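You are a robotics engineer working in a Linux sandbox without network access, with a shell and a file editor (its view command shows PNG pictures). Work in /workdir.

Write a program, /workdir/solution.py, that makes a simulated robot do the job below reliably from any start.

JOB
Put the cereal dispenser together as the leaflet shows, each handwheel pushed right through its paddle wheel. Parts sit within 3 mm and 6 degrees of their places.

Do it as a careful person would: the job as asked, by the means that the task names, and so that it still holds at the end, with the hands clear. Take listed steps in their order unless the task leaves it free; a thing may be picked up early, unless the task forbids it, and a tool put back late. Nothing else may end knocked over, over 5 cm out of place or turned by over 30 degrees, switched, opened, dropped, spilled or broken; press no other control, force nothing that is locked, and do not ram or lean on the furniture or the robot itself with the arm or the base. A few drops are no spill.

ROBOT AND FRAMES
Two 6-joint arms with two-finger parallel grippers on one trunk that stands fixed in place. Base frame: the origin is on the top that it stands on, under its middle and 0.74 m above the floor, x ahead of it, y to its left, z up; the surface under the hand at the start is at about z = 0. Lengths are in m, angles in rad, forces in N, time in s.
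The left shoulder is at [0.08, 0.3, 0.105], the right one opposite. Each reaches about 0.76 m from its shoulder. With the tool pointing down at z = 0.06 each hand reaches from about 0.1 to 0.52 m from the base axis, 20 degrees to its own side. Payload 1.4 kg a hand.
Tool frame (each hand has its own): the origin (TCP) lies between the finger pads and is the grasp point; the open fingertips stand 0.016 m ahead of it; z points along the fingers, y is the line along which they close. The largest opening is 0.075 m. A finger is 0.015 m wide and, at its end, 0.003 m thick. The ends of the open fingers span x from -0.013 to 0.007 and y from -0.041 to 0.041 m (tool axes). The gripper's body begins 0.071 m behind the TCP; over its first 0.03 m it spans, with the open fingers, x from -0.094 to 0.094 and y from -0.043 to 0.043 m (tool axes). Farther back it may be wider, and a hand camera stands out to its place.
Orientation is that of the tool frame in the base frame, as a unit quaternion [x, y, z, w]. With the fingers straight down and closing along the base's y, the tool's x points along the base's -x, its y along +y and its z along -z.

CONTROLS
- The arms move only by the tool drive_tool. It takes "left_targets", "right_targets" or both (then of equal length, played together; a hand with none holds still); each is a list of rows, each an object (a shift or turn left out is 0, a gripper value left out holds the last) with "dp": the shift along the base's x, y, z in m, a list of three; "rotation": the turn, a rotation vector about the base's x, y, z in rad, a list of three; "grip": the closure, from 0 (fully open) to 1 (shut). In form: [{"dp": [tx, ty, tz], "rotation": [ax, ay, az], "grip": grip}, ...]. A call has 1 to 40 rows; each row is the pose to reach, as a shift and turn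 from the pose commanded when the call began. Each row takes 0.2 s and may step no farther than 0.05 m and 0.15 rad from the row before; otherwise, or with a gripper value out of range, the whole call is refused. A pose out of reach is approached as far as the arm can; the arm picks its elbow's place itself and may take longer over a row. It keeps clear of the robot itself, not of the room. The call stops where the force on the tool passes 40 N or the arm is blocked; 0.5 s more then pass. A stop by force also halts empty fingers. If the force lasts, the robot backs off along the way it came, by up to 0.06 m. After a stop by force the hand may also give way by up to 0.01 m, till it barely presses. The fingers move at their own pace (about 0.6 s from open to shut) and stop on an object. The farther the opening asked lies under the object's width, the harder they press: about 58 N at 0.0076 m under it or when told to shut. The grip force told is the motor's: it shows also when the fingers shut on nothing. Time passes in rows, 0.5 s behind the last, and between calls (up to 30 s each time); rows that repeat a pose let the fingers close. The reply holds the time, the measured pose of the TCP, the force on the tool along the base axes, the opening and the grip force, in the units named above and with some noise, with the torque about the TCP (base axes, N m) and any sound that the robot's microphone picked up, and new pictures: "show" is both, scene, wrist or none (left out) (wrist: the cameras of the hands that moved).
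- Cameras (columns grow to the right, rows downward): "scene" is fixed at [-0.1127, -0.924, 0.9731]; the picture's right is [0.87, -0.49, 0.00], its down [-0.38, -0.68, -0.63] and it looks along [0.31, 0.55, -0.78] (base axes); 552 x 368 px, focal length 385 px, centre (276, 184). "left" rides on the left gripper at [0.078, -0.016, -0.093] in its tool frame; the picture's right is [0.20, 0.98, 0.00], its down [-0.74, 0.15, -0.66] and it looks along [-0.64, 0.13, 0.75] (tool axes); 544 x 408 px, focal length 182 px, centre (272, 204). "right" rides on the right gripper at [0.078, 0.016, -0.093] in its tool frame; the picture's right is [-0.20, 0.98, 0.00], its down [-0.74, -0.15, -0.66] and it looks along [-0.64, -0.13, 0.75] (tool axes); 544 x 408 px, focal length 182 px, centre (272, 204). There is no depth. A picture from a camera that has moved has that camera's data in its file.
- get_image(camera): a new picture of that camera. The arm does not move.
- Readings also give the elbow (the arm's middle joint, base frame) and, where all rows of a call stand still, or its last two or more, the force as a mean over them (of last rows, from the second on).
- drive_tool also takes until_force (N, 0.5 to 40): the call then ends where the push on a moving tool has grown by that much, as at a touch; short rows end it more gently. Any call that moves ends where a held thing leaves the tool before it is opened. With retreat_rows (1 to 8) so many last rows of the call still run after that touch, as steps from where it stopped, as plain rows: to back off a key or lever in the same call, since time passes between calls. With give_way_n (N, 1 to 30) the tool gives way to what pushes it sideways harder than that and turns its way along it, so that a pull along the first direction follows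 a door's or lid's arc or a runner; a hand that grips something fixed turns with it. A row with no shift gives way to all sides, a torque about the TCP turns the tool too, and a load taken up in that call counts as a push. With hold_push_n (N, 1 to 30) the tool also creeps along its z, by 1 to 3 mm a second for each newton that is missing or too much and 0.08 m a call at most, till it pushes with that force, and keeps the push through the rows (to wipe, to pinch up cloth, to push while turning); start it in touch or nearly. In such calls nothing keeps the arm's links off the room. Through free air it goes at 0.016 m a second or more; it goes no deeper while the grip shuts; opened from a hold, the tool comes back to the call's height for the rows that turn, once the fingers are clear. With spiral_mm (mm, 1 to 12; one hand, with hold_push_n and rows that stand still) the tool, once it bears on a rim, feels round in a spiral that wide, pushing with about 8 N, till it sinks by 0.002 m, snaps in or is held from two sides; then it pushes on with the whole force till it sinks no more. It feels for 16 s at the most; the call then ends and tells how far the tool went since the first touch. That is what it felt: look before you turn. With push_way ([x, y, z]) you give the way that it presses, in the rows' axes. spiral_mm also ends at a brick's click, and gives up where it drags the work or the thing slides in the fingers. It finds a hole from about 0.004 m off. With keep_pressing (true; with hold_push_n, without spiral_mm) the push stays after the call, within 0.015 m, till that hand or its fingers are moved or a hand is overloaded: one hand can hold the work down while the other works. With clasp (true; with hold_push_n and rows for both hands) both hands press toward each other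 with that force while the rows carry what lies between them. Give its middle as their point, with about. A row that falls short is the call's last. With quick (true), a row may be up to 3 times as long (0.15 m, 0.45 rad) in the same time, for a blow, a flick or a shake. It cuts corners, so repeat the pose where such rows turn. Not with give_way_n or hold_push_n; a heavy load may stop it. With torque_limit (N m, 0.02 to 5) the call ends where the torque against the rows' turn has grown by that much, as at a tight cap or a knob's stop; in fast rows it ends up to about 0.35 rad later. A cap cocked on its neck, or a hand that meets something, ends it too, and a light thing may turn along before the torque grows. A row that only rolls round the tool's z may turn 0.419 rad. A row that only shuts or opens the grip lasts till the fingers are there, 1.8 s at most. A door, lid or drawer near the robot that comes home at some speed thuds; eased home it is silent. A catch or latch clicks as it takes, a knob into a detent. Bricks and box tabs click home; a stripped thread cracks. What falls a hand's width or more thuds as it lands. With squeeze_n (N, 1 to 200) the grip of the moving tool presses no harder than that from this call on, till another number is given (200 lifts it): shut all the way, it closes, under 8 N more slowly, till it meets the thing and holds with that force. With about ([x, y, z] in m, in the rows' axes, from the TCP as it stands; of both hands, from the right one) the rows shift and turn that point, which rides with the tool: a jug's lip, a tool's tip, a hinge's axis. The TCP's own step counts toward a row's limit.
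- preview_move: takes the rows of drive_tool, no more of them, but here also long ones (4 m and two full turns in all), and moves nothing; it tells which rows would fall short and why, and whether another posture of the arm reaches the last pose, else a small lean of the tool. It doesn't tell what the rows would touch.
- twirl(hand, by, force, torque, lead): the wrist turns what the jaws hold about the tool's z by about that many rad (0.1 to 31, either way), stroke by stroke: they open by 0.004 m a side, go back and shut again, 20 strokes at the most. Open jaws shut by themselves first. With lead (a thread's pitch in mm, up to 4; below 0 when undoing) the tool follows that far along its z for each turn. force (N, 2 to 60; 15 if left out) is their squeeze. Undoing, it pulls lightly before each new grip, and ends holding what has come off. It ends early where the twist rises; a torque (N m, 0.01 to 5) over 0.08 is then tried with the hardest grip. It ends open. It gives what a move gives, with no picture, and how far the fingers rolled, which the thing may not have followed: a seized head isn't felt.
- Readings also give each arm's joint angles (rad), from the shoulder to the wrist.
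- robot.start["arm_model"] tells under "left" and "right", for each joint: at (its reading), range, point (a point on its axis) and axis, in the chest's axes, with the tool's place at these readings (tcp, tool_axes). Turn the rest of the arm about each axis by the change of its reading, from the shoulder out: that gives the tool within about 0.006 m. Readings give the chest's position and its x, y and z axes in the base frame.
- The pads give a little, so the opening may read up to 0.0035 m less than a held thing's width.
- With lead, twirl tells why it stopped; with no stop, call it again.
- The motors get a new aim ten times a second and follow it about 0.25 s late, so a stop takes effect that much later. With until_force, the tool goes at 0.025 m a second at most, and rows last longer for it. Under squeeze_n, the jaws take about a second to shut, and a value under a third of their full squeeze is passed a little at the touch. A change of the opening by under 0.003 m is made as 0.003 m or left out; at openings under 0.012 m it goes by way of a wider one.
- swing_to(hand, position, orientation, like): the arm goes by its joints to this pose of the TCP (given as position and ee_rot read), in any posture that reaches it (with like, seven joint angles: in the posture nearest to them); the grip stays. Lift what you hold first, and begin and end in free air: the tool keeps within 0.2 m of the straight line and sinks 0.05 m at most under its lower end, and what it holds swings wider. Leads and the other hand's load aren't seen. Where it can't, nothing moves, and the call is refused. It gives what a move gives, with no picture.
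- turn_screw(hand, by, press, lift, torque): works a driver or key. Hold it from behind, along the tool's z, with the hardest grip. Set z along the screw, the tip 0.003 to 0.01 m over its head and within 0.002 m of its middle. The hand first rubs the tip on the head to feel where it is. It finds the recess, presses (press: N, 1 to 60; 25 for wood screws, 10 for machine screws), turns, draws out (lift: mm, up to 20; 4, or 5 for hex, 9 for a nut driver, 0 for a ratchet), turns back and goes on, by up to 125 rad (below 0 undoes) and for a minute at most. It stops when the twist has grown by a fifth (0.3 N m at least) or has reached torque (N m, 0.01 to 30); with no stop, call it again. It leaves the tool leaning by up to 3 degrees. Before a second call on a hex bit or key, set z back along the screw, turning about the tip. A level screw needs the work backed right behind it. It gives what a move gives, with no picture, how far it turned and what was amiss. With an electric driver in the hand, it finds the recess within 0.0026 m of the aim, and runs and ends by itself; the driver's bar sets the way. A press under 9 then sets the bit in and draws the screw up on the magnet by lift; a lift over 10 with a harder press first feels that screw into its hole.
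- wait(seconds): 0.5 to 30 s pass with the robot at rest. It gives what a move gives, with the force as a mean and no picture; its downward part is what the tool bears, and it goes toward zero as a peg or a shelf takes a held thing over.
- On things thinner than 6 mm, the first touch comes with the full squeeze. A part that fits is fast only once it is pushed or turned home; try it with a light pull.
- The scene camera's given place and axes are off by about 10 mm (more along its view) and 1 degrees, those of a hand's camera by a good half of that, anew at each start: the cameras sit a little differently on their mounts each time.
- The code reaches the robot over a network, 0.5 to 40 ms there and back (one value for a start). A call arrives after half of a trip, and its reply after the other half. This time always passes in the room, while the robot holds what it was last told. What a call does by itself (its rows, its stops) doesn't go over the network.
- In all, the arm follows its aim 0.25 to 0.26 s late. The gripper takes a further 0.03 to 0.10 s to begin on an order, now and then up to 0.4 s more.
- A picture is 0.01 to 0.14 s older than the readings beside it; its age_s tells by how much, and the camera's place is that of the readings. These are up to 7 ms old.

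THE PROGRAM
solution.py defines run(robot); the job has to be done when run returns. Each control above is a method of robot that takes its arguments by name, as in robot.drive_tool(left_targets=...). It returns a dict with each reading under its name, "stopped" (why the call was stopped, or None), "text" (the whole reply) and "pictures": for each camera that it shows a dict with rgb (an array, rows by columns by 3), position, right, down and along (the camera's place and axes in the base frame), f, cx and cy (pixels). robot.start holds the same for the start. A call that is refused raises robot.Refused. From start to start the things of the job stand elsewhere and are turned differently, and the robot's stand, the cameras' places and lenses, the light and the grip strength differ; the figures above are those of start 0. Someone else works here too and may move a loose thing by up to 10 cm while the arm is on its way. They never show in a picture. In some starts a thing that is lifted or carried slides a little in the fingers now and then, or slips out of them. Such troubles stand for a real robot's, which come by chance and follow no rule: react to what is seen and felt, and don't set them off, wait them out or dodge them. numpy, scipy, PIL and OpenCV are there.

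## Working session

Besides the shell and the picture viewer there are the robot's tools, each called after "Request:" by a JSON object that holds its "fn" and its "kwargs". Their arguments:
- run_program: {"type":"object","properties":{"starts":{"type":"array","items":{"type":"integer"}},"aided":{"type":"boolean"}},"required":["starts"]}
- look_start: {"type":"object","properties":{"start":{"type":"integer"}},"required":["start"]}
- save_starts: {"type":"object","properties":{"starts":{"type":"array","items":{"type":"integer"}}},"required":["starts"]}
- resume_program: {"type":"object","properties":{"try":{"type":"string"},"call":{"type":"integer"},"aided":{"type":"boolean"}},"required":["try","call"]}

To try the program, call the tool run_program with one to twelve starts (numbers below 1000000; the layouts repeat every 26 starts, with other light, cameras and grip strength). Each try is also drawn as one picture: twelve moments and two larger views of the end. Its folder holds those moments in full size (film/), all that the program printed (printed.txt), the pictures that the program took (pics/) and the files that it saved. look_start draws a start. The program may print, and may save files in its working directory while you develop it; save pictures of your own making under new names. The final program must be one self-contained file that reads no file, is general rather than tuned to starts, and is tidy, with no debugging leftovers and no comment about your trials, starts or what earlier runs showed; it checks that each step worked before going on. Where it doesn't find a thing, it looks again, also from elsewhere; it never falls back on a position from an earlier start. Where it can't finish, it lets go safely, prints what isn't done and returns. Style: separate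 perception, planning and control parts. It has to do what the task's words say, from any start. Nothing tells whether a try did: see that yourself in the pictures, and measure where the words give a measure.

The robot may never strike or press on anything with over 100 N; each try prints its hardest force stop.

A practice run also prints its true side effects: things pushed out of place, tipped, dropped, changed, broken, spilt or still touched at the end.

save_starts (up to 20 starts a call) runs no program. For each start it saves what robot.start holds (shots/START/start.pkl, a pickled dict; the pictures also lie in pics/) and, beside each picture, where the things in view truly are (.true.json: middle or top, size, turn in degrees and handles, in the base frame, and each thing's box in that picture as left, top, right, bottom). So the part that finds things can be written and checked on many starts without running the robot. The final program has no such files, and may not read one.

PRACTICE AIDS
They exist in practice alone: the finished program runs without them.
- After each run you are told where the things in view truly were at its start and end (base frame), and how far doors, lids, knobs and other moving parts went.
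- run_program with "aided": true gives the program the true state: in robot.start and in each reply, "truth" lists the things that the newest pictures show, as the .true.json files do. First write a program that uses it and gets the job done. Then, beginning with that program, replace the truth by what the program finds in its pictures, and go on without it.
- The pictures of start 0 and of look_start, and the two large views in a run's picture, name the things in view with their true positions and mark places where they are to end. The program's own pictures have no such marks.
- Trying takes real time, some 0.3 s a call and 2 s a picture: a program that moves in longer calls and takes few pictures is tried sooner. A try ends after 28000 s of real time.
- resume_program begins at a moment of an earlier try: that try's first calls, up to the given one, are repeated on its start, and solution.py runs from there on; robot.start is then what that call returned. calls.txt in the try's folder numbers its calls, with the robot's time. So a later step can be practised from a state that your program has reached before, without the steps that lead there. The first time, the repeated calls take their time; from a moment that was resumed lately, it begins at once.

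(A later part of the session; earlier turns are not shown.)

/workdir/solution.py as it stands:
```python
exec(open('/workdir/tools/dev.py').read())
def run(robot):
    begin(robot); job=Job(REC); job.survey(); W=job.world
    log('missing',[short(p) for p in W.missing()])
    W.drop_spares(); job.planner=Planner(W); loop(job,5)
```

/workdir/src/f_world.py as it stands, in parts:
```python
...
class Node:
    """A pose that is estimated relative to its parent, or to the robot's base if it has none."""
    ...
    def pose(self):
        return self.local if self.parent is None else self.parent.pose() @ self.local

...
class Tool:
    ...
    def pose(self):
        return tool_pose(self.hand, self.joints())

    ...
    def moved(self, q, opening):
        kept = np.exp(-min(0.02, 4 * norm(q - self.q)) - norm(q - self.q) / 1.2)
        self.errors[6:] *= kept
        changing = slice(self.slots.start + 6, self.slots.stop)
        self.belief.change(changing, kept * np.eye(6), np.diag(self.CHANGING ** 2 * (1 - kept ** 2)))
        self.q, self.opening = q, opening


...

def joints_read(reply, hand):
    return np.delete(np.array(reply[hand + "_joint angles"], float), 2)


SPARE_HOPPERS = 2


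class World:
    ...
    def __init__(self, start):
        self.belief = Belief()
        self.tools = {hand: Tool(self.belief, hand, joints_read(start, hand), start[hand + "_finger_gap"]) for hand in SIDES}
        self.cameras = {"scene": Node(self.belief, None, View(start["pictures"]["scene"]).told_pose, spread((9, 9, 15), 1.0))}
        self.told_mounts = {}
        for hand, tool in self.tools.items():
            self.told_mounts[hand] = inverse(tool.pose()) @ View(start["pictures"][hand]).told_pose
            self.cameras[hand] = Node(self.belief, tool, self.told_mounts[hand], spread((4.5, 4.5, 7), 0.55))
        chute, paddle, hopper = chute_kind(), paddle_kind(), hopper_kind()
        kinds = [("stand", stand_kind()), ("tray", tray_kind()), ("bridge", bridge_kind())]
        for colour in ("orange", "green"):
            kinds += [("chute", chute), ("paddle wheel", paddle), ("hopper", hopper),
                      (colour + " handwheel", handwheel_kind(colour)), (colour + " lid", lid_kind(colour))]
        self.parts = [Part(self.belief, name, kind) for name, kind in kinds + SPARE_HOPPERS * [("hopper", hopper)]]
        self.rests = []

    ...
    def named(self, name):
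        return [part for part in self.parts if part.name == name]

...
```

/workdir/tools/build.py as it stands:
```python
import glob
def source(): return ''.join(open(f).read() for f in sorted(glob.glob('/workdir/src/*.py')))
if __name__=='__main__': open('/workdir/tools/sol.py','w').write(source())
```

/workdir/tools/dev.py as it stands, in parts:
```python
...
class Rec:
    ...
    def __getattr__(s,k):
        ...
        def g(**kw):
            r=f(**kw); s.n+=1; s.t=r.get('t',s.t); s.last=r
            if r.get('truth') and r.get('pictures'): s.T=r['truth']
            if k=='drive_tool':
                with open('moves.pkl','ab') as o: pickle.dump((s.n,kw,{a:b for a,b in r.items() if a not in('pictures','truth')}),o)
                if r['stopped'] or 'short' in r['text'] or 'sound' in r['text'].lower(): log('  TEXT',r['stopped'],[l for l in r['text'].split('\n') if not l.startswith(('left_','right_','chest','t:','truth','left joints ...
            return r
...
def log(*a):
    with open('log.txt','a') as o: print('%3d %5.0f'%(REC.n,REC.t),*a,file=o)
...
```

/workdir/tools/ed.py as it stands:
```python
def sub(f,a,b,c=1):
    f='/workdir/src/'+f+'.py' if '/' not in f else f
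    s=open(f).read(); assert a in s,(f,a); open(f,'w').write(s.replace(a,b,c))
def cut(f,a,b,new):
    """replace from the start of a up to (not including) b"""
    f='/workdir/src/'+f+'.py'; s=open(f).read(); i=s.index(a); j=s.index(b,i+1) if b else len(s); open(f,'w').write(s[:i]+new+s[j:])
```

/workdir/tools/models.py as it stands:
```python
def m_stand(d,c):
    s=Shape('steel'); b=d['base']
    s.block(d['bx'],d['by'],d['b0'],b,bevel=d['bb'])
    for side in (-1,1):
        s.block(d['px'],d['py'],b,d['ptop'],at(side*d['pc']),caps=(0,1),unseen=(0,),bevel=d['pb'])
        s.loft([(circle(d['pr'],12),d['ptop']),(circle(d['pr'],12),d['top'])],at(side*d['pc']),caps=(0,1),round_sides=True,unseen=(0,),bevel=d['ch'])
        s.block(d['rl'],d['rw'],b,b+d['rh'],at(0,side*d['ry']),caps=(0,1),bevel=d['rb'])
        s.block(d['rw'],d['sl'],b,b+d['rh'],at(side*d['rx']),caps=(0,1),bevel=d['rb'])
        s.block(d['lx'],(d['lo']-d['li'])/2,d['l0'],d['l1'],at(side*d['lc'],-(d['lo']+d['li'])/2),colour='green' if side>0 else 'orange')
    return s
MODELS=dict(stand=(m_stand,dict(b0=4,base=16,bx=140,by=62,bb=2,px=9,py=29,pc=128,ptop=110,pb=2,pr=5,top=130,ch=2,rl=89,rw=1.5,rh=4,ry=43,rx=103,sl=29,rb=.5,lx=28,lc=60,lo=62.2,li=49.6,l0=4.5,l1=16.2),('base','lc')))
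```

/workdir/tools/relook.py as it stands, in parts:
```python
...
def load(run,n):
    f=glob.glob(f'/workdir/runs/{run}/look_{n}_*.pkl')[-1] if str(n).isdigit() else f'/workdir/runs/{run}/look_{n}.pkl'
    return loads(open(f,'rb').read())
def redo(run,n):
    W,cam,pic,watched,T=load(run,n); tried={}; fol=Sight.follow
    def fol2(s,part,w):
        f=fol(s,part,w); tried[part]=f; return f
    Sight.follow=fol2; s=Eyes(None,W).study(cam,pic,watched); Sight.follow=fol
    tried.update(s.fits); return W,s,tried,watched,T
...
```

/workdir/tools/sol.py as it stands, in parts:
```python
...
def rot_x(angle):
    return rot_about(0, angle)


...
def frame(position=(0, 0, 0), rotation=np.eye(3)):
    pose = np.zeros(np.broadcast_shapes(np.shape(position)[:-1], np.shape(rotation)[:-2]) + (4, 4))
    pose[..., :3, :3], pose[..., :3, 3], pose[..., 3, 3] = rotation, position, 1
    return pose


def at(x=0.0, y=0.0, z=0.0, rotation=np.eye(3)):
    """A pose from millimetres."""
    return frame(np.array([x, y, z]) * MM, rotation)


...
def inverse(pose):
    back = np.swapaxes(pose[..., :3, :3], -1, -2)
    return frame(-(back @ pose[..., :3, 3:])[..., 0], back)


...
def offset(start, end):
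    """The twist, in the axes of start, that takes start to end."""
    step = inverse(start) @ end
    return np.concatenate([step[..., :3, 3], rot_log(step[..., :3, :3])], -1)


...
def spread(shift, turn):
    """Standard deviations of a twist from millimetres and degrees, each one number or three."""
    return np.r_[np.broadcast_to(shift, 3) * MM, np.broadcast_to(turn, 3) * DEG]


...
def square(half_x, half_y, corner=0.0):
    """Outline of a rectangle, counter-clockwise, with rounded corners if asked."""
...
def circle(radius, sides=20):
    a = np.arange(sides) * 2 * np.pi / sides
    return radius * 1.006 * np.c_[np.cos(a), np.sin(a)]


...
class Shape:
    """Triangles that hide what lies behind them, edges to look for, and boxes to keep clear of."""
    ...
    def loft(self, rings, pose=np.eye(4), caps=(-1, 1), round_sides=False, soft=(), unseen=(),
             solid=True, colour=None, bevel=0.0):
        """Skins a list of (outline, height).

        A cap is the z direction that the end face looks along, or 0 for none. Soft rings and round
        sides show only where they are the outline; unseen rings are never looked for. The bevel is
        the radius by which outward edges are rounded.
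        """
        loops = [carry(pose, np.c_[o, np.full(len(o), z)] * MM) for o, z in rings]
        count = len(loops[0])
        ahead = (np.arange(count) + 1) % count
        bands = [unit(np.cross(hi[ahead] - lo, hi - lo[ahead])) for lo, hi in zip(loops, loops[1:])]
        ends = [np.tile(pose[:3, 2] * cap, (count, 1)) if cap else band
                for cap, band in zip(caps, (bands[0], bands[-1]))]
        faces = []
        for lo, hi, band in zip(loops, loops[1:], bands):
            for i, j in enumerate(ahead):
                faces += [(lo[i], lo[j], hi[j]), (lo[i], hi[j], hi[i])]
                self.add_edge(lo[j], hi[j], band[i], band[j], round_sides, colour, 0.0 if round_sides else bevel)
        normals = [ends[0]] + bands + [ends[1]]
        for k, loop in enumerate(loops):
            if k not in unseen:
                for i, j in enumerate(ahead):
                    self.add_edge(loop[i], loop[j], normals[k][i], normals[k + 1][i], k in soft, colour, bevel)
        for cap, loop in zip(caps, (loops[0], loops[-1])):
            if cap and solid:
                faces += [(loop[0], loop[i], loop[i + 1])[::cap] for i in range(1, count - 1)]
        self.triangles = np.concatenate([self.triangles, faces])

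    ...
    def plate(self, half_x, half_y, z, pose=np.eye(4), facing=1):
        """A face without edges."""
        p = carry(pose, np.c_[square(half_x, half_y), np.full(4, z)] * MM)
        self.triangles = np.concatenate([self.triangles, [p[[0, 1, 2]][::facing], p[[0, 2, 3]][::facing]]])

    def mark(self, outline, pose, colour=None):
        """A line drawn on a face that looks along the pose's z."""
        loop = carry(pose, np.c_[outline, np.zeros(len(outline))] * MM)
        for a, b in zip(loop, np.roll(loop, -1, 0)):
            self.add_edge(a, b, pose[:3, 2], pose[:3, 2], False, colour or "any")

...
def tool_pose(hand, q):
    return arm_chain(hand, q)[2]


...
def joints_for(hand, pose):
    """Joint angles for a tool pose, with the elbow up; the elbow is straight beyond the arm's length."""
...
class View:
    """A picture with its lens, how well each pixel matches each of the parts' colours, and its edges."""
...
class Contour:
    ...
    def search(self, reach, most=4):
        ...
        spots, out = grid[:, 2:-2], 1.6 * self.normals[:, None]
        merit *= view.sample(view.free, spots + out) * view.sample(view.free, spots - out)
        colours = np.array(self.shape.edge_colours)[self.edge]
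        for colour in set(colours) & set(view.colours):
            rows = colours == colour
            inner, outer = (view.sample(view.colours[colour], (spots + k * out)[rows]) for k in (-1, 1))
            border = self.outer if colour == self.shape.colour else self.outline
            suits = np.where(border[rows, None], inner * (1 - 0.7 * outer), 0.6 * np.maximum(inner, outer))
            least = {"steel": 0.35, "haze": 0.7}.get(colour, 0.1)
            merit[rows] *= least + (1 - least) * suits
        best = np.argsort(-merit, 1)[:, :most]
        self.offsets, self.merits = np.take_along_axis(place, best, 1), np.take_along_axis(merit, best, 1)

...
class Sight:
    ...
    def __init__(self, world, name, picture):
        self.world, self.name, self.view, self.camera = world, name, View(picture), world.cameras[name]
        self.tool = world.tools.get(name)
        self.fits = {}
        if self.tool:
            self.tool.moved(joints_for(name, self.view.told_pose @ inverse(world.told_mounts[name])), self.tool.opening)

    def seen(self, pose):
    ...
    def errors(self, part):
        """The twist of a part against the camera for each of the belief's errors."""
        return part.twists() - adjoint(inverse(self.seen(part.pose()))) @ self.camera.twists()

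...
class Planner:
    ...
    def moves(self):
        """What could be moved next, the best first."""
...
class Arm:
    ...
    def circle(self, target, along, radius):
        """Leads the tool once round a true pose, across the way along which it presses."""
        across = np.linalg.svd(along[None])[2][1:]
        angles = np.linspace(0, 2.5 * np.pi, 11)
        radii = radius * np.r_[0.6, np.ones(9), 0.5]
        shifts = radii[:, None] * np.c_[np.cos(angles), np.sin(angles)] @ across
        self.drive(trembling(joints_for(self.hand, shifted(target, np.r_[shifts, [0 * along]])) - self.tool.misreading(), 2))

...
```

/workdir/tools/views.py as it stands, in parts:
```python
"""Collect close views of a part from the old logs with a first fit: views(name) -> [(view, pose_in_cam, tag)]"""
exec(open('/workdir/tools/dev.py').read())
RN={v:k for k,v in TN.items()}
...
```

```bash
cd /workdir && cat runs/015_start1/log.txt | cut -c1-170 | tail -n +11 | head -120
```

```text
 17    30 missing []
 17    30 CHECKPOINT 
 17    30 plan 0.4s
 17    30 MOVE tray right 1.3 seat [-53.  29.  89.  54.  82. -50.] [ 33. -14. 135.  54.  80. -68.]
 19    33  look right 0.2s  tr 0.52/198
 21    36  look right 0.2s  tr 0.49/337
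 22    40   glide err [0.03 0.04 3.76] [-0.42 -0.14  0.22] F [-1.4, 2.1, -0.1]
 23    43   glide err [0.18 0.31 0.85] [ 0.04 -0.08  0.18] F [-0.2, 0.6, 1.1]
 24    44   grip (0.0, 200) 0.0024 49.9
 25    46   glide err [ -0.84   1.85 -10.85] [ 1.13  0.5  -0.05] F [-1.4, 1.1, -2.4]
 26    46  look right 0.2s  tr 0.59/302
 28    55  look right 0.4s  st 0.46/177 tr 0.63/301
 29    58   glide err [ 0.26 -0.5  -0.77] [-0.21  0.28 -0.17] F [0.5, -2.1, -1.5]
 29    58    misfit@7 0.9 -0.8 [ 0.7  0.  -1.  -0.3 -0.2 -0.2]
 30    61   glide err [ 0.48  0.54 -0.47] [ 0.09 -0.09  0.12] F [1.2, -0.4, -0.7]
 30    61    misfit@7 1.0 -0.3 [-0.6  0.6 -0.4  0.1  0.1  0.1]
 31    64   glide err [-0.53  0.4  -0.43] [ 0.07 -0.04  0.23] F [0.5, -0.1, -1.0]
 31    64    misfit@7 1.2 -0.3 [-0.7 -0.4 -0.4  0.   0.1  0.2]
 32    64  look right 0.3s  st 0.52/231 tr 0.56/299
 32    64    misfit@7 2.8 -0.1 [ 0.5 -1.7 -0.4 -0.   0.3  0.5]
 33    66   glide err [-1.06  0.11 -1.41] [0.04 0.35 0.15] F [0.7, 0.3, -1.4]
 33    66    misfit@7 1.5 -1.4 [-0.5 -1.2 -1.6 -0.3  0.1  0.1]
 34    69   glide err [-0.87  0.1  -0.7 ] [0.11 0.15 0.04] F [-1.4, 0.4, -1.7]
 34    69    misfit@7 1.0 -0.6 [-0.3 -0.9 -0.8 -0.1  0.1  0. ]
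 35    71   glide err [-1.29 -0.15 -0.7 ] [0.05 0.25 0.04] F [-0.6, -1.0, -2.0]
 35    71    misfit@7 1.5 -0.7 [-0.2 -1.4 -0.9 -0.2  0.1  0. ]
 36    71  look right 0.3s  st 0.50/234 tr 0.55/299
 36    71    misfit@7 2.7 -0.6 [ 1.4 -2.3 -0.8 -0.3  0.2  0. ]
 37    74   glide err [-0.55  0.01 -0.28] [ 0.1   0.26 -0.03] F [0.4, 0.3, -1.0]
 37    74    misfit@7 0.7 -0.2 [-0.2 -0.6 -0.4 -0.2  0.1 -0. ]
 38    74  look right 0.3s  st 0.52/233 tr 0.58/299
 38    74    misfit@7 1.7 0.3 [ 1.  -1.3  0.  -0.4  0.2 -0. ]
 39    77   glide err [1.02 0.74 1.18] [ 0.24 -0.11  0.02] F [-0.4, -1.6, -1.8]
 39    77    misfit@7 1.4 1.5 [-0.6  1.2  1.3  0.2  0.2  0. ]
 40    80   glide err [0.41 0.47 0.57] [ 0.15 -0.16  0.07] F [0.8, -0.3, -1.0]
 40    80    misfit@7 0.9 0.9 [-0.5  0.6  0.7  0.2  0.1  0.1]
 41    82   glide err [ 0.56 -0.19 -0.3 ] [-0.08  0.02 -0.27] F [-0.2, 0.2, -1.1]
 41    82    misfit@7 1.2 -0.2 [ 0.5  0.5 -0.3 -0.  -0.1 -0.3]
 42    82  look right 0.5s  st 0.49/234 tr 0.60/299
 42    82    misfit@7 2.2 -0.1 [ 1.8 -0.3 -0.2 -0.  -0.1 -0.3]
 43    85   glide err [ 0.42 -0.77  5.99] [-0.09 -0.33 -0.24] F [0.2, 1.3, 5.6]
 43    85    misfit@0 1.5 3.9 [ 1.1  0.4  3.7  0.3 -0.2 -0.2]
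 44    89   circle 0.002 F [-0.3, 0.3, 6.0]
 44    89    misfit@0 2.1 3.9 [ 0.9  1.7  3.6  0.4 -0.3 -0.1]
 45    92   circle 0.0035 F [0.0, 1.4, 2.9]
 45    92    misfit@0 3.9 2.5 [ 2.3  2.9  1.6  0.8 -0.7 -0.1]
 46    96   circle 0.005 F [-0.7, 3.4, 1.5]
 47    96  look right 0.2s  st 0.51/215 tr 0.57/302
 47    96    misfit@0 6.1 3.9 [ 4.7  2.7  1.9  1.1 -1.8 -0.4]
 48    99   glide err [ 0.28 -2.27 -1.62] [-0.66 -0.26 -0.18] F [-0.6, 2.4, -1.3]
 48    99    misfit@7 2.8 -0.9 [ 2.7 -0.1 -1.5  0.1 -0.7 -0.2]
 49   101   glide err [ 0.02 -0.43  0.32] [-0.1  -0.09  0.03] F [-0.4, -0.9, -0.9]
 49   101    misfit@7 0.5 0.5 [ 0.4 -0.   0.4  0.1 -0.1  0. ]
 50   101  look right 0.3s  st 0.52/226 tr 0.58/299
 50   101    misfit@7 2.2 0.2 [ 1.8 -1.2  0.1 -0.2 -0.   0. ]
 51   104   glide err [0.11 0.7  1.1 ] [ 0.04 -0.12  0.2 ] F [0.4, 0.2, -0.6]
 51   104    misfit@7 1.1 1.2 [-0.8  0.3  1.2  0.1  0.   0.2]
 52   106   glide err [-0.21  0.55  0.55] [ 0.04  0.14 -0.13] F [-0.5, -0.2, -0.5]
 52   106    misfit@7 0.7 0.6 [-0.5 -0.2  0.5 -0.1  0.1 -0.1]
 53   106  look right 0.3s  st 0.52/232 tr 0.58/299
 53   106    misfit@7 1.5 0.9 [ 0.6 -1.3  0.7 -0.3  0.1 -0. ]
 54   109   glide err [-0.48  0.13 -0.9 ] [0.05 0.26 0.03] F [-1.2, 0.7, -0.8]
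 54   109    misfit@7 0.7 -0.9 [-0.3 -0.5 -1.1 -0.2  0.1  0. ]
 55   109  look right 0.3s  st 0.51/227 tr 0.56/299
 55   109    misfit@7 2.4 -0.8 [ 1.6 -1.5 -1.  -0.4  0.1 -0.1]
 56   112   glide err [-0.02 -0.14 -0.31] [ 0.09  0.12 -0.03] F [-0.8, 1.1, -1.1]
 56   112    misfit@7 0.2 -0.2 [ 0.1 -0.1 -0.4 -0.1  0.1 -0. ]
 57   112  look right 0.3s  st 0.50/242 tr 0.59/299
 57   112    misfit@7 1.6 -0.1 [ 1.1 -0.9 -0.3 -0.1  0.2 -0.1]
 58   115   glide err [ 0.22 -0.32  6.13] [-0.01 -0.37  0.08] F [-0.4, 0.7, 2.7]
 58   115    misfit@0 0.6 4.1 [ 0.3  0.3  3.9  0.4 -0.1  0.1]
 59   119   circle 0.002 F [0.5, -0.1, 4.8]
 59   119    misfit@0 1.3 3.8 [ 0.3  1.1  3.6  0.4 -0.  -0.1]
 60   122   circle 0.0035 F [-1.2, -0.2, 3.0]
 60   122    misfit@0 2.7 3.5 [-0.5  2.4  2.9  0.7 -0.4  0.2]
 61   126   circle 0.005 F [0.4, 1.8, 2.7]
 62   126  look right 0.3s  st 0.51/204 tr 0.53/302
 62   126    misfit@0 5.6 4.0 [ 4.8  1.7  2.2  1.  -1.7 -0.4]
 63   129   glide err [ 0.95 -0.83 -0.32] [-0.17 -0.44 -0.14] F [-0.3, 1.1, -0.8]
 63   129    misfit@7 1.8 0.3 [ 1.2  0.9 -0.   0.4 -0.3 -0.1]
 64   131   glide err [-0.64 -0.21 -0.57] [-0.25  0.05  0.1 ] F [0.1, 0.7, -2.4]
 64   131    misfit@7 0.9 -0.4 [ 0.1 -0.7 -0.6 -0.1 -0.2  0.1]
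 65   134   glide err [-0.17  0.52  0.44] [-0.12  0.06  0.1 ] F [0.4, -0.4, -1.8]
 65   134    misfit@7 0.7 0.5 [-0.6 -0.1  0.4 -0.1 -0.1  0.1]
 66   134  look right 0.3s  st 0.53/232 tr 0.56/301
 66   134    misfit@7 1.8 0.3 [ 1.1 -1.3  0.2 -0.3  0.   0. ]
 67   136   glide err [ 0.95 -0.01  0.95] [ 0.13 -0.08 -0.22] F [-1.1, -0.2, -1.1]
 67   136    misfit@7 1.4 1.2 [ 0.3  1.   1.   0.1  0.1 -0.2]
 68   139   glide err [0.16 1.31 0.57] [0.18 0.06 0.24] F [-0.3, -1.6, -0.5]
 68   139    misfit@7 1.9 0.7 [-1.5  0.4  0.6 -0.   0.2  0.2]
 69   141   glide err [0.29 0.09 0.79] [ 0.24 -0.01 -0.22] F [-1.4, 1.1, -1.2]
 69   141    misfit@7 0.7 1.1 [ 0.   0.3  0.8  0.1  0.2 -0.2]
 70   141  look right 0.2s  st 0.50/247 tr 0.56/302
 70   141    misfit@7 0.8 1.4 [ 0.6 -0.6  1.   0.1  0.4 -0. ]
 71   145   glide err [ 0.15 -0.87  6.06] [-0.22 -0.04  0.14] F [1.2, -1.2, 5.3]
 71   145    misfit@0 1.0 3.7 [ 0.9 -0.   3.5 -0.  -0.2  0.1]
 72   148   circle 0.002 F [0.0, -0.1, 5.2]
 72   148    misfit@0 2.2 4.0 [ 1.3  1.   3.8  0.3 -0.1 -0.3]
 73   152   circle 0.0035 F [-0.2, 1.2, 3.6]
 73   152    misfit@0 3.0 4.9 [-0.8  2.9  4.4  0.9 -0.1  0. ]
 74   155   circle 0.005 F [-0.1, 0.5, 3.0]
 75   155  look right 0.2s  st 0.49/237 tr 0.53/304
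 75   155    misfit@0 4.3 3.6 [ 3.7  2.   2.1  0.9 -1.3 -0. ]
 75   155 TROUBLE the tray does not go in T [ 4.  -0.6 30. ] yaw 180 tilt 1 z [0.017, 0.042] stand [0.255, -0.199] -81
 75   155 CHECKPOINT 
```

```bash
cd /workdir && export OMP_NUM_THREADS=1 OPENBLAS_NUM_THREADS=1 && cat > /tmp/g.py <<'E'
exec(open('/workdir/tools/relook.py').read().split("if __name__")[0])
M={}
with open('/workdir/runs/015_start1/moves.pkl','rb') as f:
    while 1:
        try: n,kw,r=pickle.load(f); M[n]=r
        except EOFError: break
for n in (9,11,15,21,26,28,32,36,38,42,47,50,53,55,57):
    W,cam,pic,watched,T=load('015_start1',n); r=M[n-1]
    A=tool_pose(cam,joints_read(r,cam)); B=View(pic).told_pose@inverse(W.told_mounts[cam]); C=frame(r[cam+'_position'],Rotation.from_quat(r[cam+'_ee_rot']).as_matrix())
    W2,s,tr,_,_=redo('015_start1',n); p=W2.named('tray')[0]; 
    print(n,(offset(A,B)/spread(1,1)).round(1),(offset(A,C)/spread(1,1)).round(1),(W2.tools[cam].errors[6:]/DEG).round(2),(offset(W.named('tray')[0].local,p.local)/spread(1,1)).round(1))
E
python3 /tmp/g.py
```

```text
9 [ 1.   0.6 -0.2 -0.1 -0.1 -0. ] [-0.3  0.2 -0.  -0.1  0.  -0. ] [ 0.07  0.04 -0.08 -0.16  0.1  -0.04] [-11.9  -2.    0.    0.    0.    0.7]
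11 [ 0.5 -0.5  0.   0.1  0.  -0.1] [ 0.1  0.1  0.4 -0.1  0.1 -0.1] [ 0.18  0.17 -0.24 -0.34 -0.1   0.14] [ 2.   2.9 -0.  -0.   0.  -0.2]
15 [-1.   0.6 -0.   0.1 -0.2  0.1] [ 0.  -0.1  0.  -0.  -0.   0.1] [-0.14 -0.02 -0.04 -0.01  0.15 -0.08] [-1.   0.7 -0.   0.  -0.1  0.1]
21 [-0.1 -0.8 -0.7  0.2 -0.1 -0. ] [-0.2 -0.4 -0.3  0.1 -0.1 -0. ] [ 0.03  0.27 -0.15 -0.01  0.08 -0.26] [-0.5 -0.2  0.1 -0.2 -0.3 -0.1]
26 [ 0.2 -0.4 -0.7  0.1 -0.1  0.1] [ 0.  -0.2 -0.5  0.  -0.1  0.1] [ 0.08  0.29 -0.19 -0.06  0.06 -0.35] [ 1.1  1.4 -1.1  1.2 -1.  -0.3]
28 [ 1.5  1.1 -0.1 -0.1 -0.   0. ] [-0.  -0.2  0.3 -0.1  0.  -0. ] [-0.13 -0.1  -0.04  0.    0.31 -0.06] [ 0.  -0.2  0.5 -0.6  0.1  0. ]
32 [ 1.   0.8 -0.4 -0.  -0.1  0. ] [-0.3 -0.3  0.2  0.  -0.  -0.1] [-0.14 -0.13  0.06  0.01  0.32 -0.06] [-0.2 -0.1  0.2 -0.1  0.2  0.2]
36 [ 1.5  0.8 -0.2 -0.  -0.1  0.1] [-0.2 -0.2  0.   0.  -0.  -0. ] [-0.13 -0.15  0.08 -0.01  0.31 -0.01] [ 0.  -0.1  0.1 -0.1  0.   0.1]
38 [ 1.1  0.5 -0.2  0.  -0.1  0.1] [-0.3 -0.6  0.2  0.1 -0.1  0. ] [-0.12 -0.18  0.05  0.05  0.3  -0.05] [ 0.  -0.1  0.1 -0.1  0.   0. ]
42 [ 1.5  0.9 -0.4 -0.  -0.1  0. ] [-0.2 -0.1 -0.1 -0.   0.1  0. ] [-0.09 -0.18  0.05  0.04  0.23 -0.1 ] [ 0.1  0.1 -0.1  0.  -0.1 -0.1]
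47 [ 1.2  1.1 -0.5 -0.1 -0.  -0. ] [ 0.   0.1  0.2  0.  -0.1  0. ] [-0.13 -0.25  0.09  0.05  0.39 -0.21] [ 0.3  0.1  0.1  0.2 -0.9 -0. ]
50 [ 1.6  1.2 -0.1 -0.2 -0.1  0.1] [ 0.   0.2  0.4 -0.2  0.1 -0. ] [-0.09 -0.15  0.07 -0.01  0.36 -0.15] [-0.1 -0.1  0.1 -0.1  0.1  0.1]
53 [ 1.1  1.1 -0.2 -0.1 -0.   0. ] [-0.3 -0.   0.  -0.  -0.  -0.1] [-0.07 -0.12  0.05  0.01  0.36 -0.19] [-0.  -0.1  0.2 -0.1  0.1  0. ]
55 [ 1.6  1.1 -0.3 -0.1 -0.   0.1] [ 0.1  0.1  0.1 -0.1 -0.  -0. ] [-0.08 -0.12  0.03  0.01  0.38 -0.16] [ 0.  -0.   0.  -0.1 -0.   0. ]
57 [ 1.1  0.6 -0.3 -0.  -0.1  0.1] [-0.3 -0.1 -0.   0.  -0.   0.1] [-0.04 -0.12  0.04  0.05  0.33 -0.19] [-0. -0.  0.  0.  0.  0.]
```

```bash
cd /workdir && export OMP_NUM_THREADS=1 OPENBLAS_NUM_THREADS=1 && python3 - <<'E'
exec(open('/workdir/tools/ed.py').read())
import pickle
f=open('/workdir/runs/015_start1/moves.pkl','rb'); n,kw,r=pickle.load(f); print({k:v for k,v in r.items() if k.startswith('right')})
cut('f_world','def joints_read','SPARE_HOPPERS','''def joints_read(reply, hand):
    """The posture as the motors read it; the tool's pose tells it more steadily than the joints' angles."""
    return joints_for(hand, frame(reply[hand + "_position"], Rotation.from_quat(reply[hand + "_ee_rot"]).as_matrix()))


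''')
sub('f_world','''        self.told_mounts = {}
        for hand, tool in self.tools.items():
            self.told_mounts[hand] = inverse(tool.pose()) @ View(start["pictures"][hand]).told_pose
            self.cameras[hand] = Node(self.belief, tool, self.told_mounts[hand], spread((4.5, 4.5, 7), 0.55))
''','''        for hand, tool in self.tools.items():
            mount = inverse(tool.pose()) @ View(start["pictures"][hand]).told_pose
            self.cameras[hand] = Node(self.belief, tool, mount, spread((4.5, 4.5, 7), 0.55))
''')
sub('g_sight','''        if self.tool:
            self.tool.moved(joints_for(name, self.view.told_pose @ inverse(world.told_mounts[name])), self.tool.opening)
''','')
sub('/workdir/tools/dev.py',"            if k=='drive_tool':","            if k=='get_image' and s.n<8: log(list(r))\n            if k=='drive_tool':")
E
python3 tools/build.py
```

```text
{'right_position': [0.1484, -0.5118, 0.2223], 'right_ee_rot': [0.004, 0.979, -0.187, 0.086], 'right_contact_force': [-0.2, -2.3, 3.8], 'right_torque': [0.03, -0.02, 0.1], 'right_finger_gap': 0.0749, 'right_grip_force': 0.1, 'right_joint angles': [-0.962, -0.384, 0.0, 1.789, 1.328, 1.644, -0.969], 'right_elbow': [0.0148, -0.235, 0.3501], "right joints allow a turn about the tool's z of": [3.316, -1.047]}
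```

Request:
{"fn": "run_program", "kwargs": {"starts": [1], "aided": true}}

```text
start 1: the program ran to its end; ended at 236 s after 111 calls; force stops 0; side effects: cd bridge is still touched; picture: runs/016_start1/film.png
truly, at the start (base frame, m): dispenser stand middle [0.255, -0.199, 0.065], turned -81.0 degrees; crumb tray middle [0.265, -0.661, 0.01], turned -3.0 degrees; dispenser bridge middle [0.281, 0.29, 0.006], turned -19.0 degrees; dispenser chute middle [0.133, 0.01, 0.033], turned -100.0 degrees; paddle wheel middle [0.296, 0.053, 0.019], turned -99.0 degrees; orange handwheel middle [0.217, 0.162, 0.017], turned -90.0 degrees; cereal hopper middle [0.394, 0.025, 0.065], turned -87.0 degrees; orange hopper lid middle [0.33, 0.142, 0.016], turned -90.0 degrees; dispenser chute middle [0.166, -0.41, 0.033], turned -77.0 degrees; paddle wheel middle [0.135, -0.484, 0.019], turned -95.0 degrees; green handwheel middle [0.217, -0.562, 0.017], turned -90.0 degrees; cereal hopper middle [0.431, -0.319, 0.065], turned -114.0 degrees; green hopper lid middle [0.403, -0.465, 0.016], turned -101.0 degrees; dispenser leaflet middle [0.584, 0.126, 0.133], turned -93.0 degrees
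truly, at the end (base frame, m): dispenser stand middle [0.255, -0.199, 0.065], turned -81.0 degrees; crumb tray middle [0.254, -0.199, 0.026], turned 99.0 degrees; dispenser bridge middle [0.255, -0.198, 0.116], turned -81.0 degrees; dispenser chute middle [0.133, 0.01, 0.033], turned -100.0 degrees; paddle wheel middle [0.296, 0.053, 0.019], turned -99.0 degrees; orange handwheel middle [0.217, 0.162, 0.017], turned -90.0 degrees; cereal hopper middle [0.394, 0.025, 0.065], turned -87.0 degrees; orange hopper lid middle [0.33, 0.142, 0.016], turned -90.0 degrees; dispenser chute middle [0.166, -0.41, 0.033], turned -77.0 degrees; paddle wheel middle [0.135, -0.484, 0.019], turned -95.0 degrees; green handwheel middle [0.217, -0.562, 0.017], turned -90.0 degrees; cereal hopper middle [0.431, -0.319, 0.065], turned -114.0 degrees; green hopper lid middle [0.403, -0.465, 0.016], turned -101.0 degrees
```

```bash
cd /workdir && cat runs/016_start1/log.txt | cut -c1-150 | grep -v "glide err" | tail -n +4 | head -120
```

```text
  4     9 ['stopped', 'text', 'taken', 'truth', 'pictures']
  4     9  look left 1.2s  +br 0.66/332 +orha 0.67/64 +ho 0.53/144
  6    12 ['stopped', 'text', 'taken', 'truth', 'pictures']
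  6    12  look left 0.3s 
  9    20  look right 0.4s 
 11    22  look right 0.4s  +grli 0.59/145
 13    25  look right 0.5s  +ho 0.38/176
 15    28  look right 0.3s 
 17    30  look scene 0.1s 
 17    30 missing []
 17    30 CHECKPOINT 
 17    30 plan 0.3s
 17    30 MOVE tray right 1.3 seat [-53.  29.  89.  54.  82. -50.] [ 33. -14. 135.  53.  80. -68.]
 19    33  look right 0.1s  tr 0.51/195
 21    36  look right 0.2s  tr 0.48/337
 24    43   grip (0.0, 200) 0.0024 49.9
 26    46  look right 0.2s  tr 0.58/301
 29    56  look right 0.3s  st 0.51/195 tr 0.57/300
 30    59    misfit@7 1.5 -2.7 [ 0.6 -0.9 -3.2 -0.5 -0.4  0.2]
 31    61    misfit@7 1.2 -1.0 [-0.4 -0.8 -1.1 -0.1  0.1  0.1]
 32    64    misfit@7 1.3 -1.0 [-0.6 -0.9 -1.1 -0.1  0.1  0.1]
 33    64  look right 0.3s  st 0.51/240 tr 0.58/300
 33    64    misfit@7 1.9 -0.7 [ 1.2 -1.2 -0.9 -0.4 -0.1  0.1]
 34    67    misfit@7 1.2 0.0 [ 0.8 -0.4 -0.1 -0.1  0.1 -0.2]
 35    69    misfit@7 0.7 0.0 [ 0.2 -0.4 -0.1 -0.1  0.1 -0.2]
 36    69  look right 0.3s  st 0.51/231 tr 0.61/299
 36    69    misfit@7 2.9 -0.1 [-2.7 -0.7 -0.2 -0.   0.2 -0.1]
 37    72    misfit@7 1.4 -0.2 [-1.   0.6 -0.4  0.   0.2 -0.2]
 38    75    misfit@7 0.5 0.6 [-0.4  0.3  0.5  0.1  0.1 -0. ]
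 39    75  look right 0.2s  st 0.52/235 tr 0.57/300
 39    75    misfit@7 0.8 0.4 [-0.6  0.5  0.   0.4  0.2 -0. ]
 40    78    misfit@0 0.7 3.7 [-0.1  0.5  3.6  0.2 -0.1  0.1]
 41    81   circle 0.002 F [0.1, 0.7, 4.3]
 41    81    misfit@0 1.6 3.1 [-0.2  1.4  2.9  0.2 -0.1 -0.1]
 42    84   circle 0.0035 F [0.0, 0.9, 0.4]
 42    84    misfit@0 2.2 -0.7 [-0.8  1.8 -0.9  0.5 -0.  -0.1]
 43    84  look right 0.2s  st 0.58/322 tr 0.54/300
 43    84    misfit@0 2.0 -0.7 [-0.8  1.5 -1.1  0.5 -0.3 -0.1]
 45    86   grip (0.015500000000000002,) 0.0154 0.1
 47    88  look right 0.2s  tr 0.59/284
 47    88   DONE tray [-0.3 -1.4  2.3 -2.  -0.6 -0. ] T [-0.2 -1.  26. ] yaw 180 tilt 0 z [0.016, 0.036] stand [0.255, -0.199] -81
 47    88 CHECKPOINT 
 47    88 plan 0.4s
 47    88 MOVE bridge left 10.8 [0.12 0.12] [  4.  13. 117.  59.  92. -13.] [ 57.   2. 130.  55.  83.  37.]
 50    98  look left 0.2s  br 0.56/438
 52   102  look left 0.2s  br 0.55/612
 55   109   grip (0.0, 200) 0.0353 49.9
 57   111  look left 0.2s  br 0.47/507
 59   115  look left 0.2s  br 0.57/457
 62   120   grip (0.049,) 0.0493 0.0
 64   122  look left 0.2s  br 0.54/595
 64   122   DONE bridge  T [-335.   -88.7    6. ] yaw 58 tilt 0 z [0.0, 0.012] stand [0.255, -0.199] -81
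 64   122 CHECKPOINT 
 64   122 plan 0.1s
 64   122 MOVE bridge right 4.6 seat [ 79.  34.  81.  59.  70. -80.] [ 21. -10. 111.  74.  69. -79.]
 67   136  look right 0.2s  br 0.44/442
 69   139  look right 0.1s  br 0.37/518
 72   147   grip (0.0, 200) 0.0353 50.1
 74   149  look right 0.2s  br 0.38/485
 76   157  look right 0.3s  st 0.60/63 br 0.46/485
 77   160    misfit@23 1.5 -1.3 [ 0.  -1.1 -1.7 -0.7  0.2  0.2]
 78   162    misfit@23 1.4 -0.8 [-0.9 -0.3 -1.2 -0.3  0.3  0.3]
 79   165    misfit@23 0.9 0.1 [-0.5 -0.4 -0.1  0.1  0.2  0.1]
 80   165  look right 0.3s  st 0.56/60 br 0.44/485
 80   165    misfit@23 0.7 0.5 [-0.5 -0.1  0.4  0.   0.1  0.1]
 81   168    misfit@17 1.1 1.3 [-0.2 -0.2  0.9  0.6  0.2 -0.4]
 82   171   circle 0.002 F [0.5, 1.0, -2.3]
 82   171    misfit@17 1.1 -3.4 [-0.5 -0.3 -3.6 -0.1  0.2 -0.3]
 83   171  look right 0.3s  st 0.62/54 br 0.44/485
 83   171    misfit@17 1.3 -3.7 [-0.5 -0.6 -3.8 -0.2 -0.  -0.2]
 84   175    misfit@0 0.9 1.0 [-0.1 -0.   0.9  0.2  0.  -0.4]
 85   175  look right 0.3s  st 0.54/25 br 0.42/483
 85   175    misfit@0 0.4 1.6 [-0.1 -0.2  1.5  0.2 -0.1 -0.1]
 86   178    misfit@23 1.0 -1.5 [ 0.4 -0.1 -1.7  0.1 -0.1 -0.3]
 87   181    misfit@23 1.0 -0.9 [ 0.7  0.2 -1.2  0.  -0.2 -0.1]
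 88   184    misfit@23 1.2 0.0 [ 0.6 -0.6 -0.1  0.  -0.1  0.2]
 89   184  look right 0.3s  st 0.58/57 br 0.45/488
 89   184    misfit@23 0.8 0.4 [ 0.7  0.2  0.3  0.1  0.  -0.1]
 90   187    misfit@17 0.8 2.1 [-0.3 -0.4  1.6  0.3  0.4 -0.2]
 91   190   circle 0.002 F [0.8, 1.3, -0.4]
 91   190    misfit@17 1.1 -1.6 [-0.6 -0.  -1.8 -0.3  0.1 -0.3]
 92   190  look right 0.3s  st 0.67/46 br 0.44/494
 92   190    misfit@17 1.4 -1.8 [-1.  -0.4 -2.1 -0.4 -0.2 -0.2]
 93   194    misfit@0 0.7 1.8 [-0.5 -0.   1.5  0.3  0.2 -0.2]
 94   197   circle 0.002 F [-2.3, 0.4, 1.3]
 94   197    misfit@0 0.9 1.5 [-0.6 -0.2  1.3  0.2  0.1 -0.2]
 95   201   circle 0.0035 F [1.1, 0.1, 1.2]
 95   201    misfit@0 1.8 1.4 [-1.5 -0.1  0.9 -0.   0.4 -0.3]
 96   204   circle 0.005 F [1.3, 1.2, 1.9]
 97   204  look right 0.3s  st 0.58/37 br 0.42/489
 97   204    misfit@0 0.7 2.3 [ 0.   0.1  1.9  0.2 -0.3 -0.2]
 98   208    misfit@23 1.4 -0.2 [ 0.2  1.1 -0.3  0.1 -0.1 -0.1]
 99   211    misfit@23 0.7 0.0 [ 0.2  0.3 -0.1 -0.1 -0.1 -0.2]
100   211  look right 0.3s  st 0.58/59 br 0.45/496
100   211    misfit@23 1.4 0.8 [ 0.2  0.9  0.6  0.  -0.2 -0.2]
101   214    misfit@23 0.8 1.1 [ 0.1 -0.5  1.   0.1  0.   0.1]
102   216    misfit@23 1.2 1.0 [-0.6 -0.7  0.8  0.2  0.1  0.1]
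103   219    misfit@23 0.5 0.5 [-0.  -0.3  0.5  0.   0.  -0.1]
104   219  look right 0.4s  st 0.61/55 br 0.45/496
104   219    misfit@23 0.6 1.0 [ 0.2  0.1  0.9  0.   0.  -0.2]
105   222    misfit@17 1.1 -1.8 [ 0.  -0.7 -2.2 -0.2  0.3 -0.1]
106   222  look right 0.3s  st 0.67/46 br 0.45/500
106   222    misfit@17 1.3 -1.8 [-0.1 -0.8 -2.2 -0.3 -0.4 -0.2]
107   226    misfit@0 0.6 2.8 [ 0.1 -0.1  2.4  0.6  0.2 -0.2]
108   229   circle 0.002 F [-0.1, -0.7, 3.3]
108   229    misfit@0 0.9 2.6 [-0.3 -0.1  2.2  0.4  0.3 -0.3]
109   233   circle 0.0035 F [0.8, 1.3, 3.0]
109   233    misfit@0 1.5 2.9 [-1.1 -0.1  2.3  0.5  0.4 -0.3]
110   236   circle 0.005 F [0.4, 0.6, 4.4]
111   236  look right 0.4s  st 0.65/52 br 0.43/499
111   236    misfit@0 2.1 3.1 [ 1.2 -0.8  2.5  0.5 -0.4 -0.3]
111   236 TROUBLE the bridge does not go in T [ -1.    0.2 116. ] yaw 0 tilt 1 z [0.11, 0.123] stand [0.255, -0.199] -81
111   236 CHECKPOINT 
```

```bash
cd /workdir && export OMP_NUM_THREADS=1 OPENBLAS_NUM_THREADS=1 && COLS=2 python3 tools/relook.py 016 47,69,80,111 1.5 | cut -c1-300
```

```text
47 !ch 0.20/20 !orli 0.12/13 st 0.52/321 ho 0.45/114 tr 0.59/284
69 ch 0.56/251 orha 0.50/176 br 0.37/518
80 tr 0.71/30 !orli 0.11/18 ch 0.38/71 ho 0.35/55 ho 0.59/144 br 0.44/485 st 0.56/60
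111 tr 0.79/27 !orli 0.09/15 ch 0.36/64 ho 0.39/57 ho 0.60/138 br 0.43/499 st 0.65/52
```

View /workdir/view/a.png

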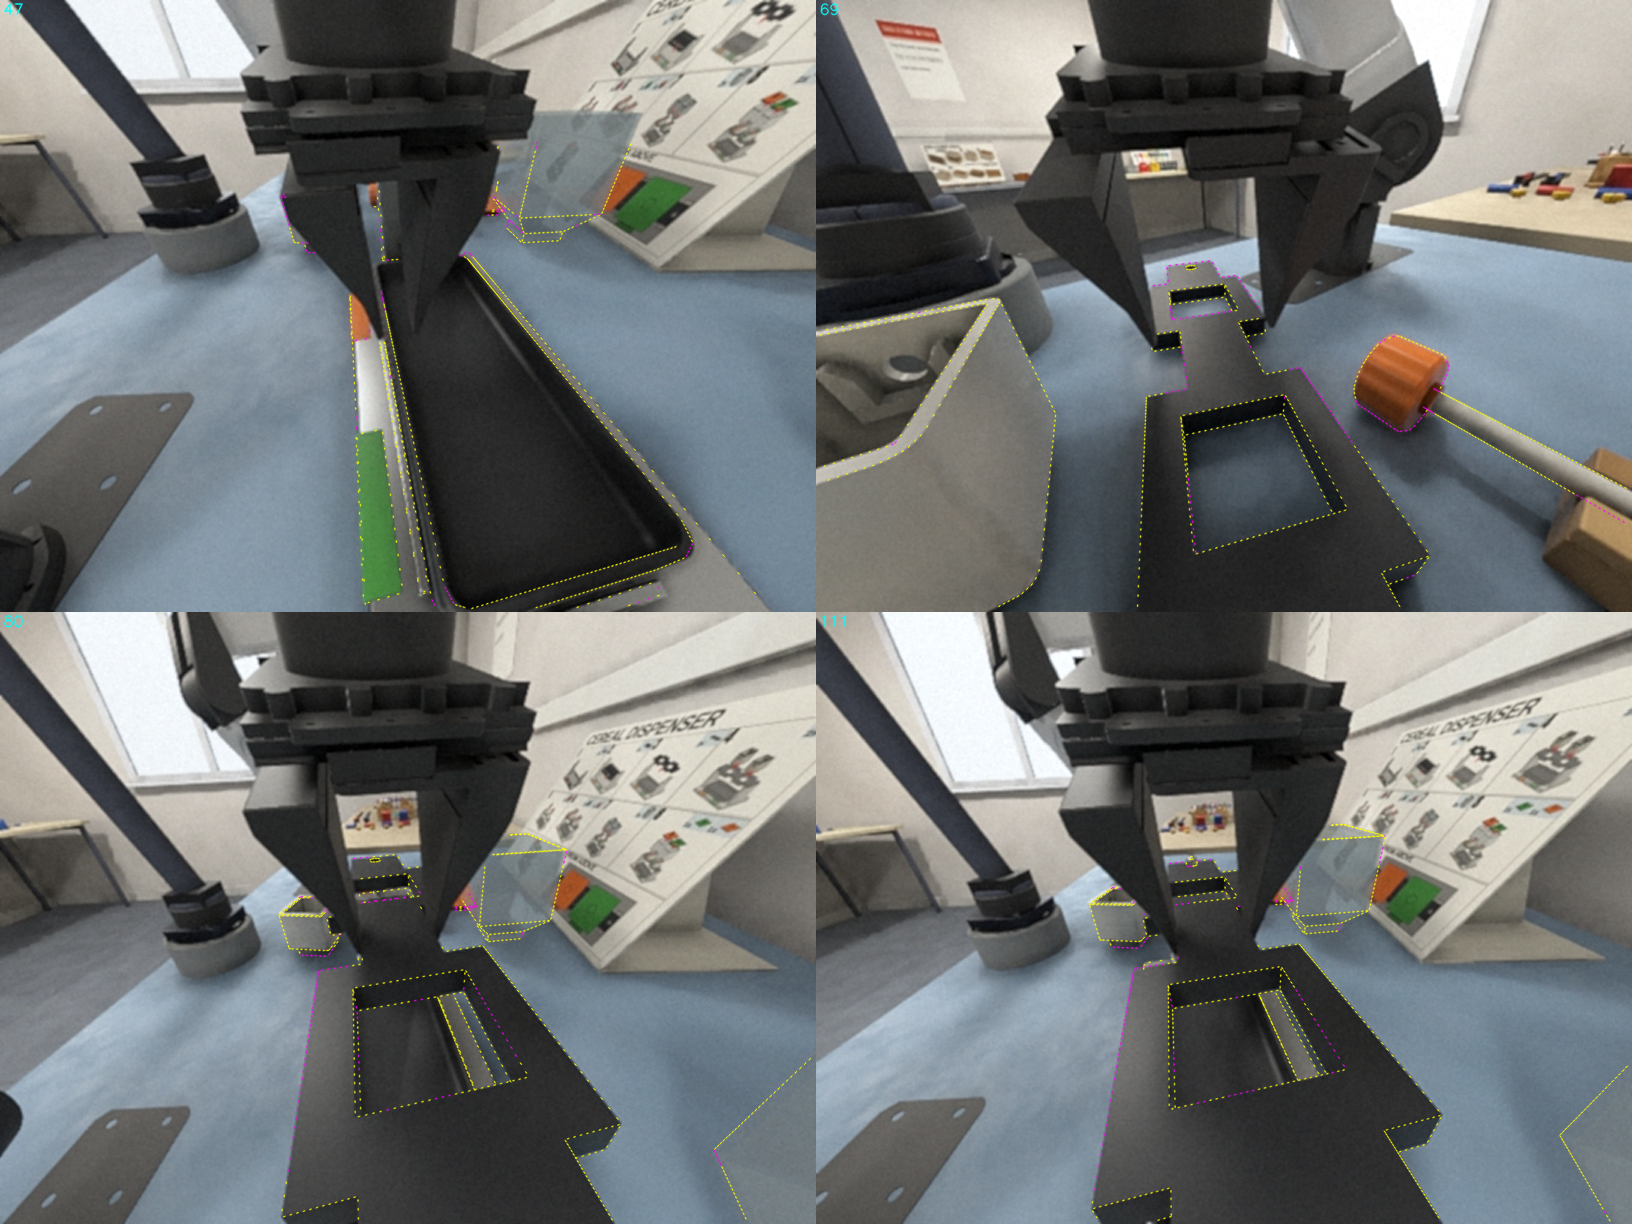

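```bash
cd /workdir && export OMP_NUM_THREADS=1 OPENBLAS_NUM_THREADS=1 && python3 - <<'E'
exec(open('/workdir/tools/ed.py').read())
sub('b_shape','0.0 if round_sides else bevel)','0.0 if round_sides else bevels[0])')
sub('b_shape','k in soft, colour, bevel)','k in soft, colour, bevels[k])')
sub('b_shape','        count = len(loops[0])\n','        count, bevels = len(loops[0]), np.broadcast_to(bevel, len(rings))\n')
sub('b_shape','the radius by which outward edges are rounded.','the radius by which the edges, or those of each ring, are rounded.')
sub('e_fit','{"steel": 0.35, "haze": 0.7}','{"steel": 0.35, "black": 0.3, "haze": 0.7}')
E
python3 tools/build.py
cat >> tools/models.py <<'E'
def m_tray(d,c):
    s=Shape('black'); o=square(d['x'],d['y'],d['cr']); i=square(d['x']-d['t'],d['y']-d['t'],d['cr']-d['t'])
    s.loft([(o,0),(o,d['top']),(i,d['top']),(i,d['fl'])],round_sides=True,soft=(1,2),unseen=(3,),bevel=(d['b0'],d['b1'],d['b1'],0))
    return s
MODELS['tray']=(m_tray,dict(x=100,y=40,cr=7.7,t=2.5,top=20,fl=2.5,b0=4,b1=1.2),('x','fl'))
def m_bridge(d,c):
    s=Shape('black'); w,f,h,m,e,z=d['w'],d['f'],d['h'],d['m'],d['e'],d['z']; c=d['c']; g=d['g']
    edge=[(-e,-w),(-c-g,-w),(-c-g,-f),(-c+g,-f),(-c+g,-m),(c-g,-m),(c-g,-f),(c+g,-f),(c+g,-w),(e,-w)]
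    o=np.array(edge+[(-x,-y) for x,y in edge]); s.loft([(o,-z),(o,z)],solid=False)
    for facing in(-1,1):
        s.plate(c-g,m,z*facing,facing=facing)
        for side in(-1,1):
            s.plate((e-c-g)/2,w,z*facing,at(side*(e+c+g)/2),facing); s.mark(circle(d['r'],12),at(side*d['p'],0,z*facing,rot_x((1-facing)*np.pi/2)))
            for bar in(-1,1):
                s.plate(g,(f-h)/2,z*facing,at(side*c,bar*(f+h)/2),facing); s.plate((g-h)/2,h,z*facing,at(side*c+bar*(g+h)/2),facing)
    for side in(-1,1): s.loft([(square(h,h),z),(square(h,h),-z)],at(side*c),caps=(1,-1),solid=False)
    return s
MODELS['bridge']=(m_bridge,dict(w=22,f=36,g=36,h=22.2,m=18,e=140,z=6,c=60,r=5.5,p=128),('c',))
E
python3 tools/refine.py tray 016:13-47 015:19-36,47,62| cut -c1-400; cp view/a.png view/b.png;  python3 tools/refine.py bridge 016:4,48-85 | cut -c1-400
```

```text
y=38.85(0.15) cr=6.90(0.08) t=2.67(0.03) top=17.77(0.68) b0=8.04(0.81) b1=-2.44(0.51)
[('016:19', 0.57), ('016:21', 0.59), ('016:26', 0.67), ('016:29', 0.66), ('016:33', 0.67), ('016:36', 0.7), ('016:39', 0.66), ('016:43', 0.63), ('016:47', 0.65), ('015:19', 0.58), ('015:21', 0.6), ('015:26', 0.67), ('015:28', 0.71), ('015:32', 0.65), ('015:36', 0.64), ('015:47', 0.67), ('015:62', 0.64)]
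w=22.02(0.05) f=35.97(0.05) g=35.98(0.05) h=22.23(0.03) m=17.99(0.06) e=139.87(0.46) z=5.72(0.04) r=5.26(0.29) p=128.40(0.45)
[('016:50', 0.61), ('016:52', 0.61), ('016:57', 0.55), ('016:59', 0.63), ('016:64', 0.61), ('016:67', 0.52), ('016:69', 0.47), ('016:74', 0.46), ('016:76', 0.53), ('016:80', 0.52), ('016:83', 0.51), ('016:85', 0.48)]
```

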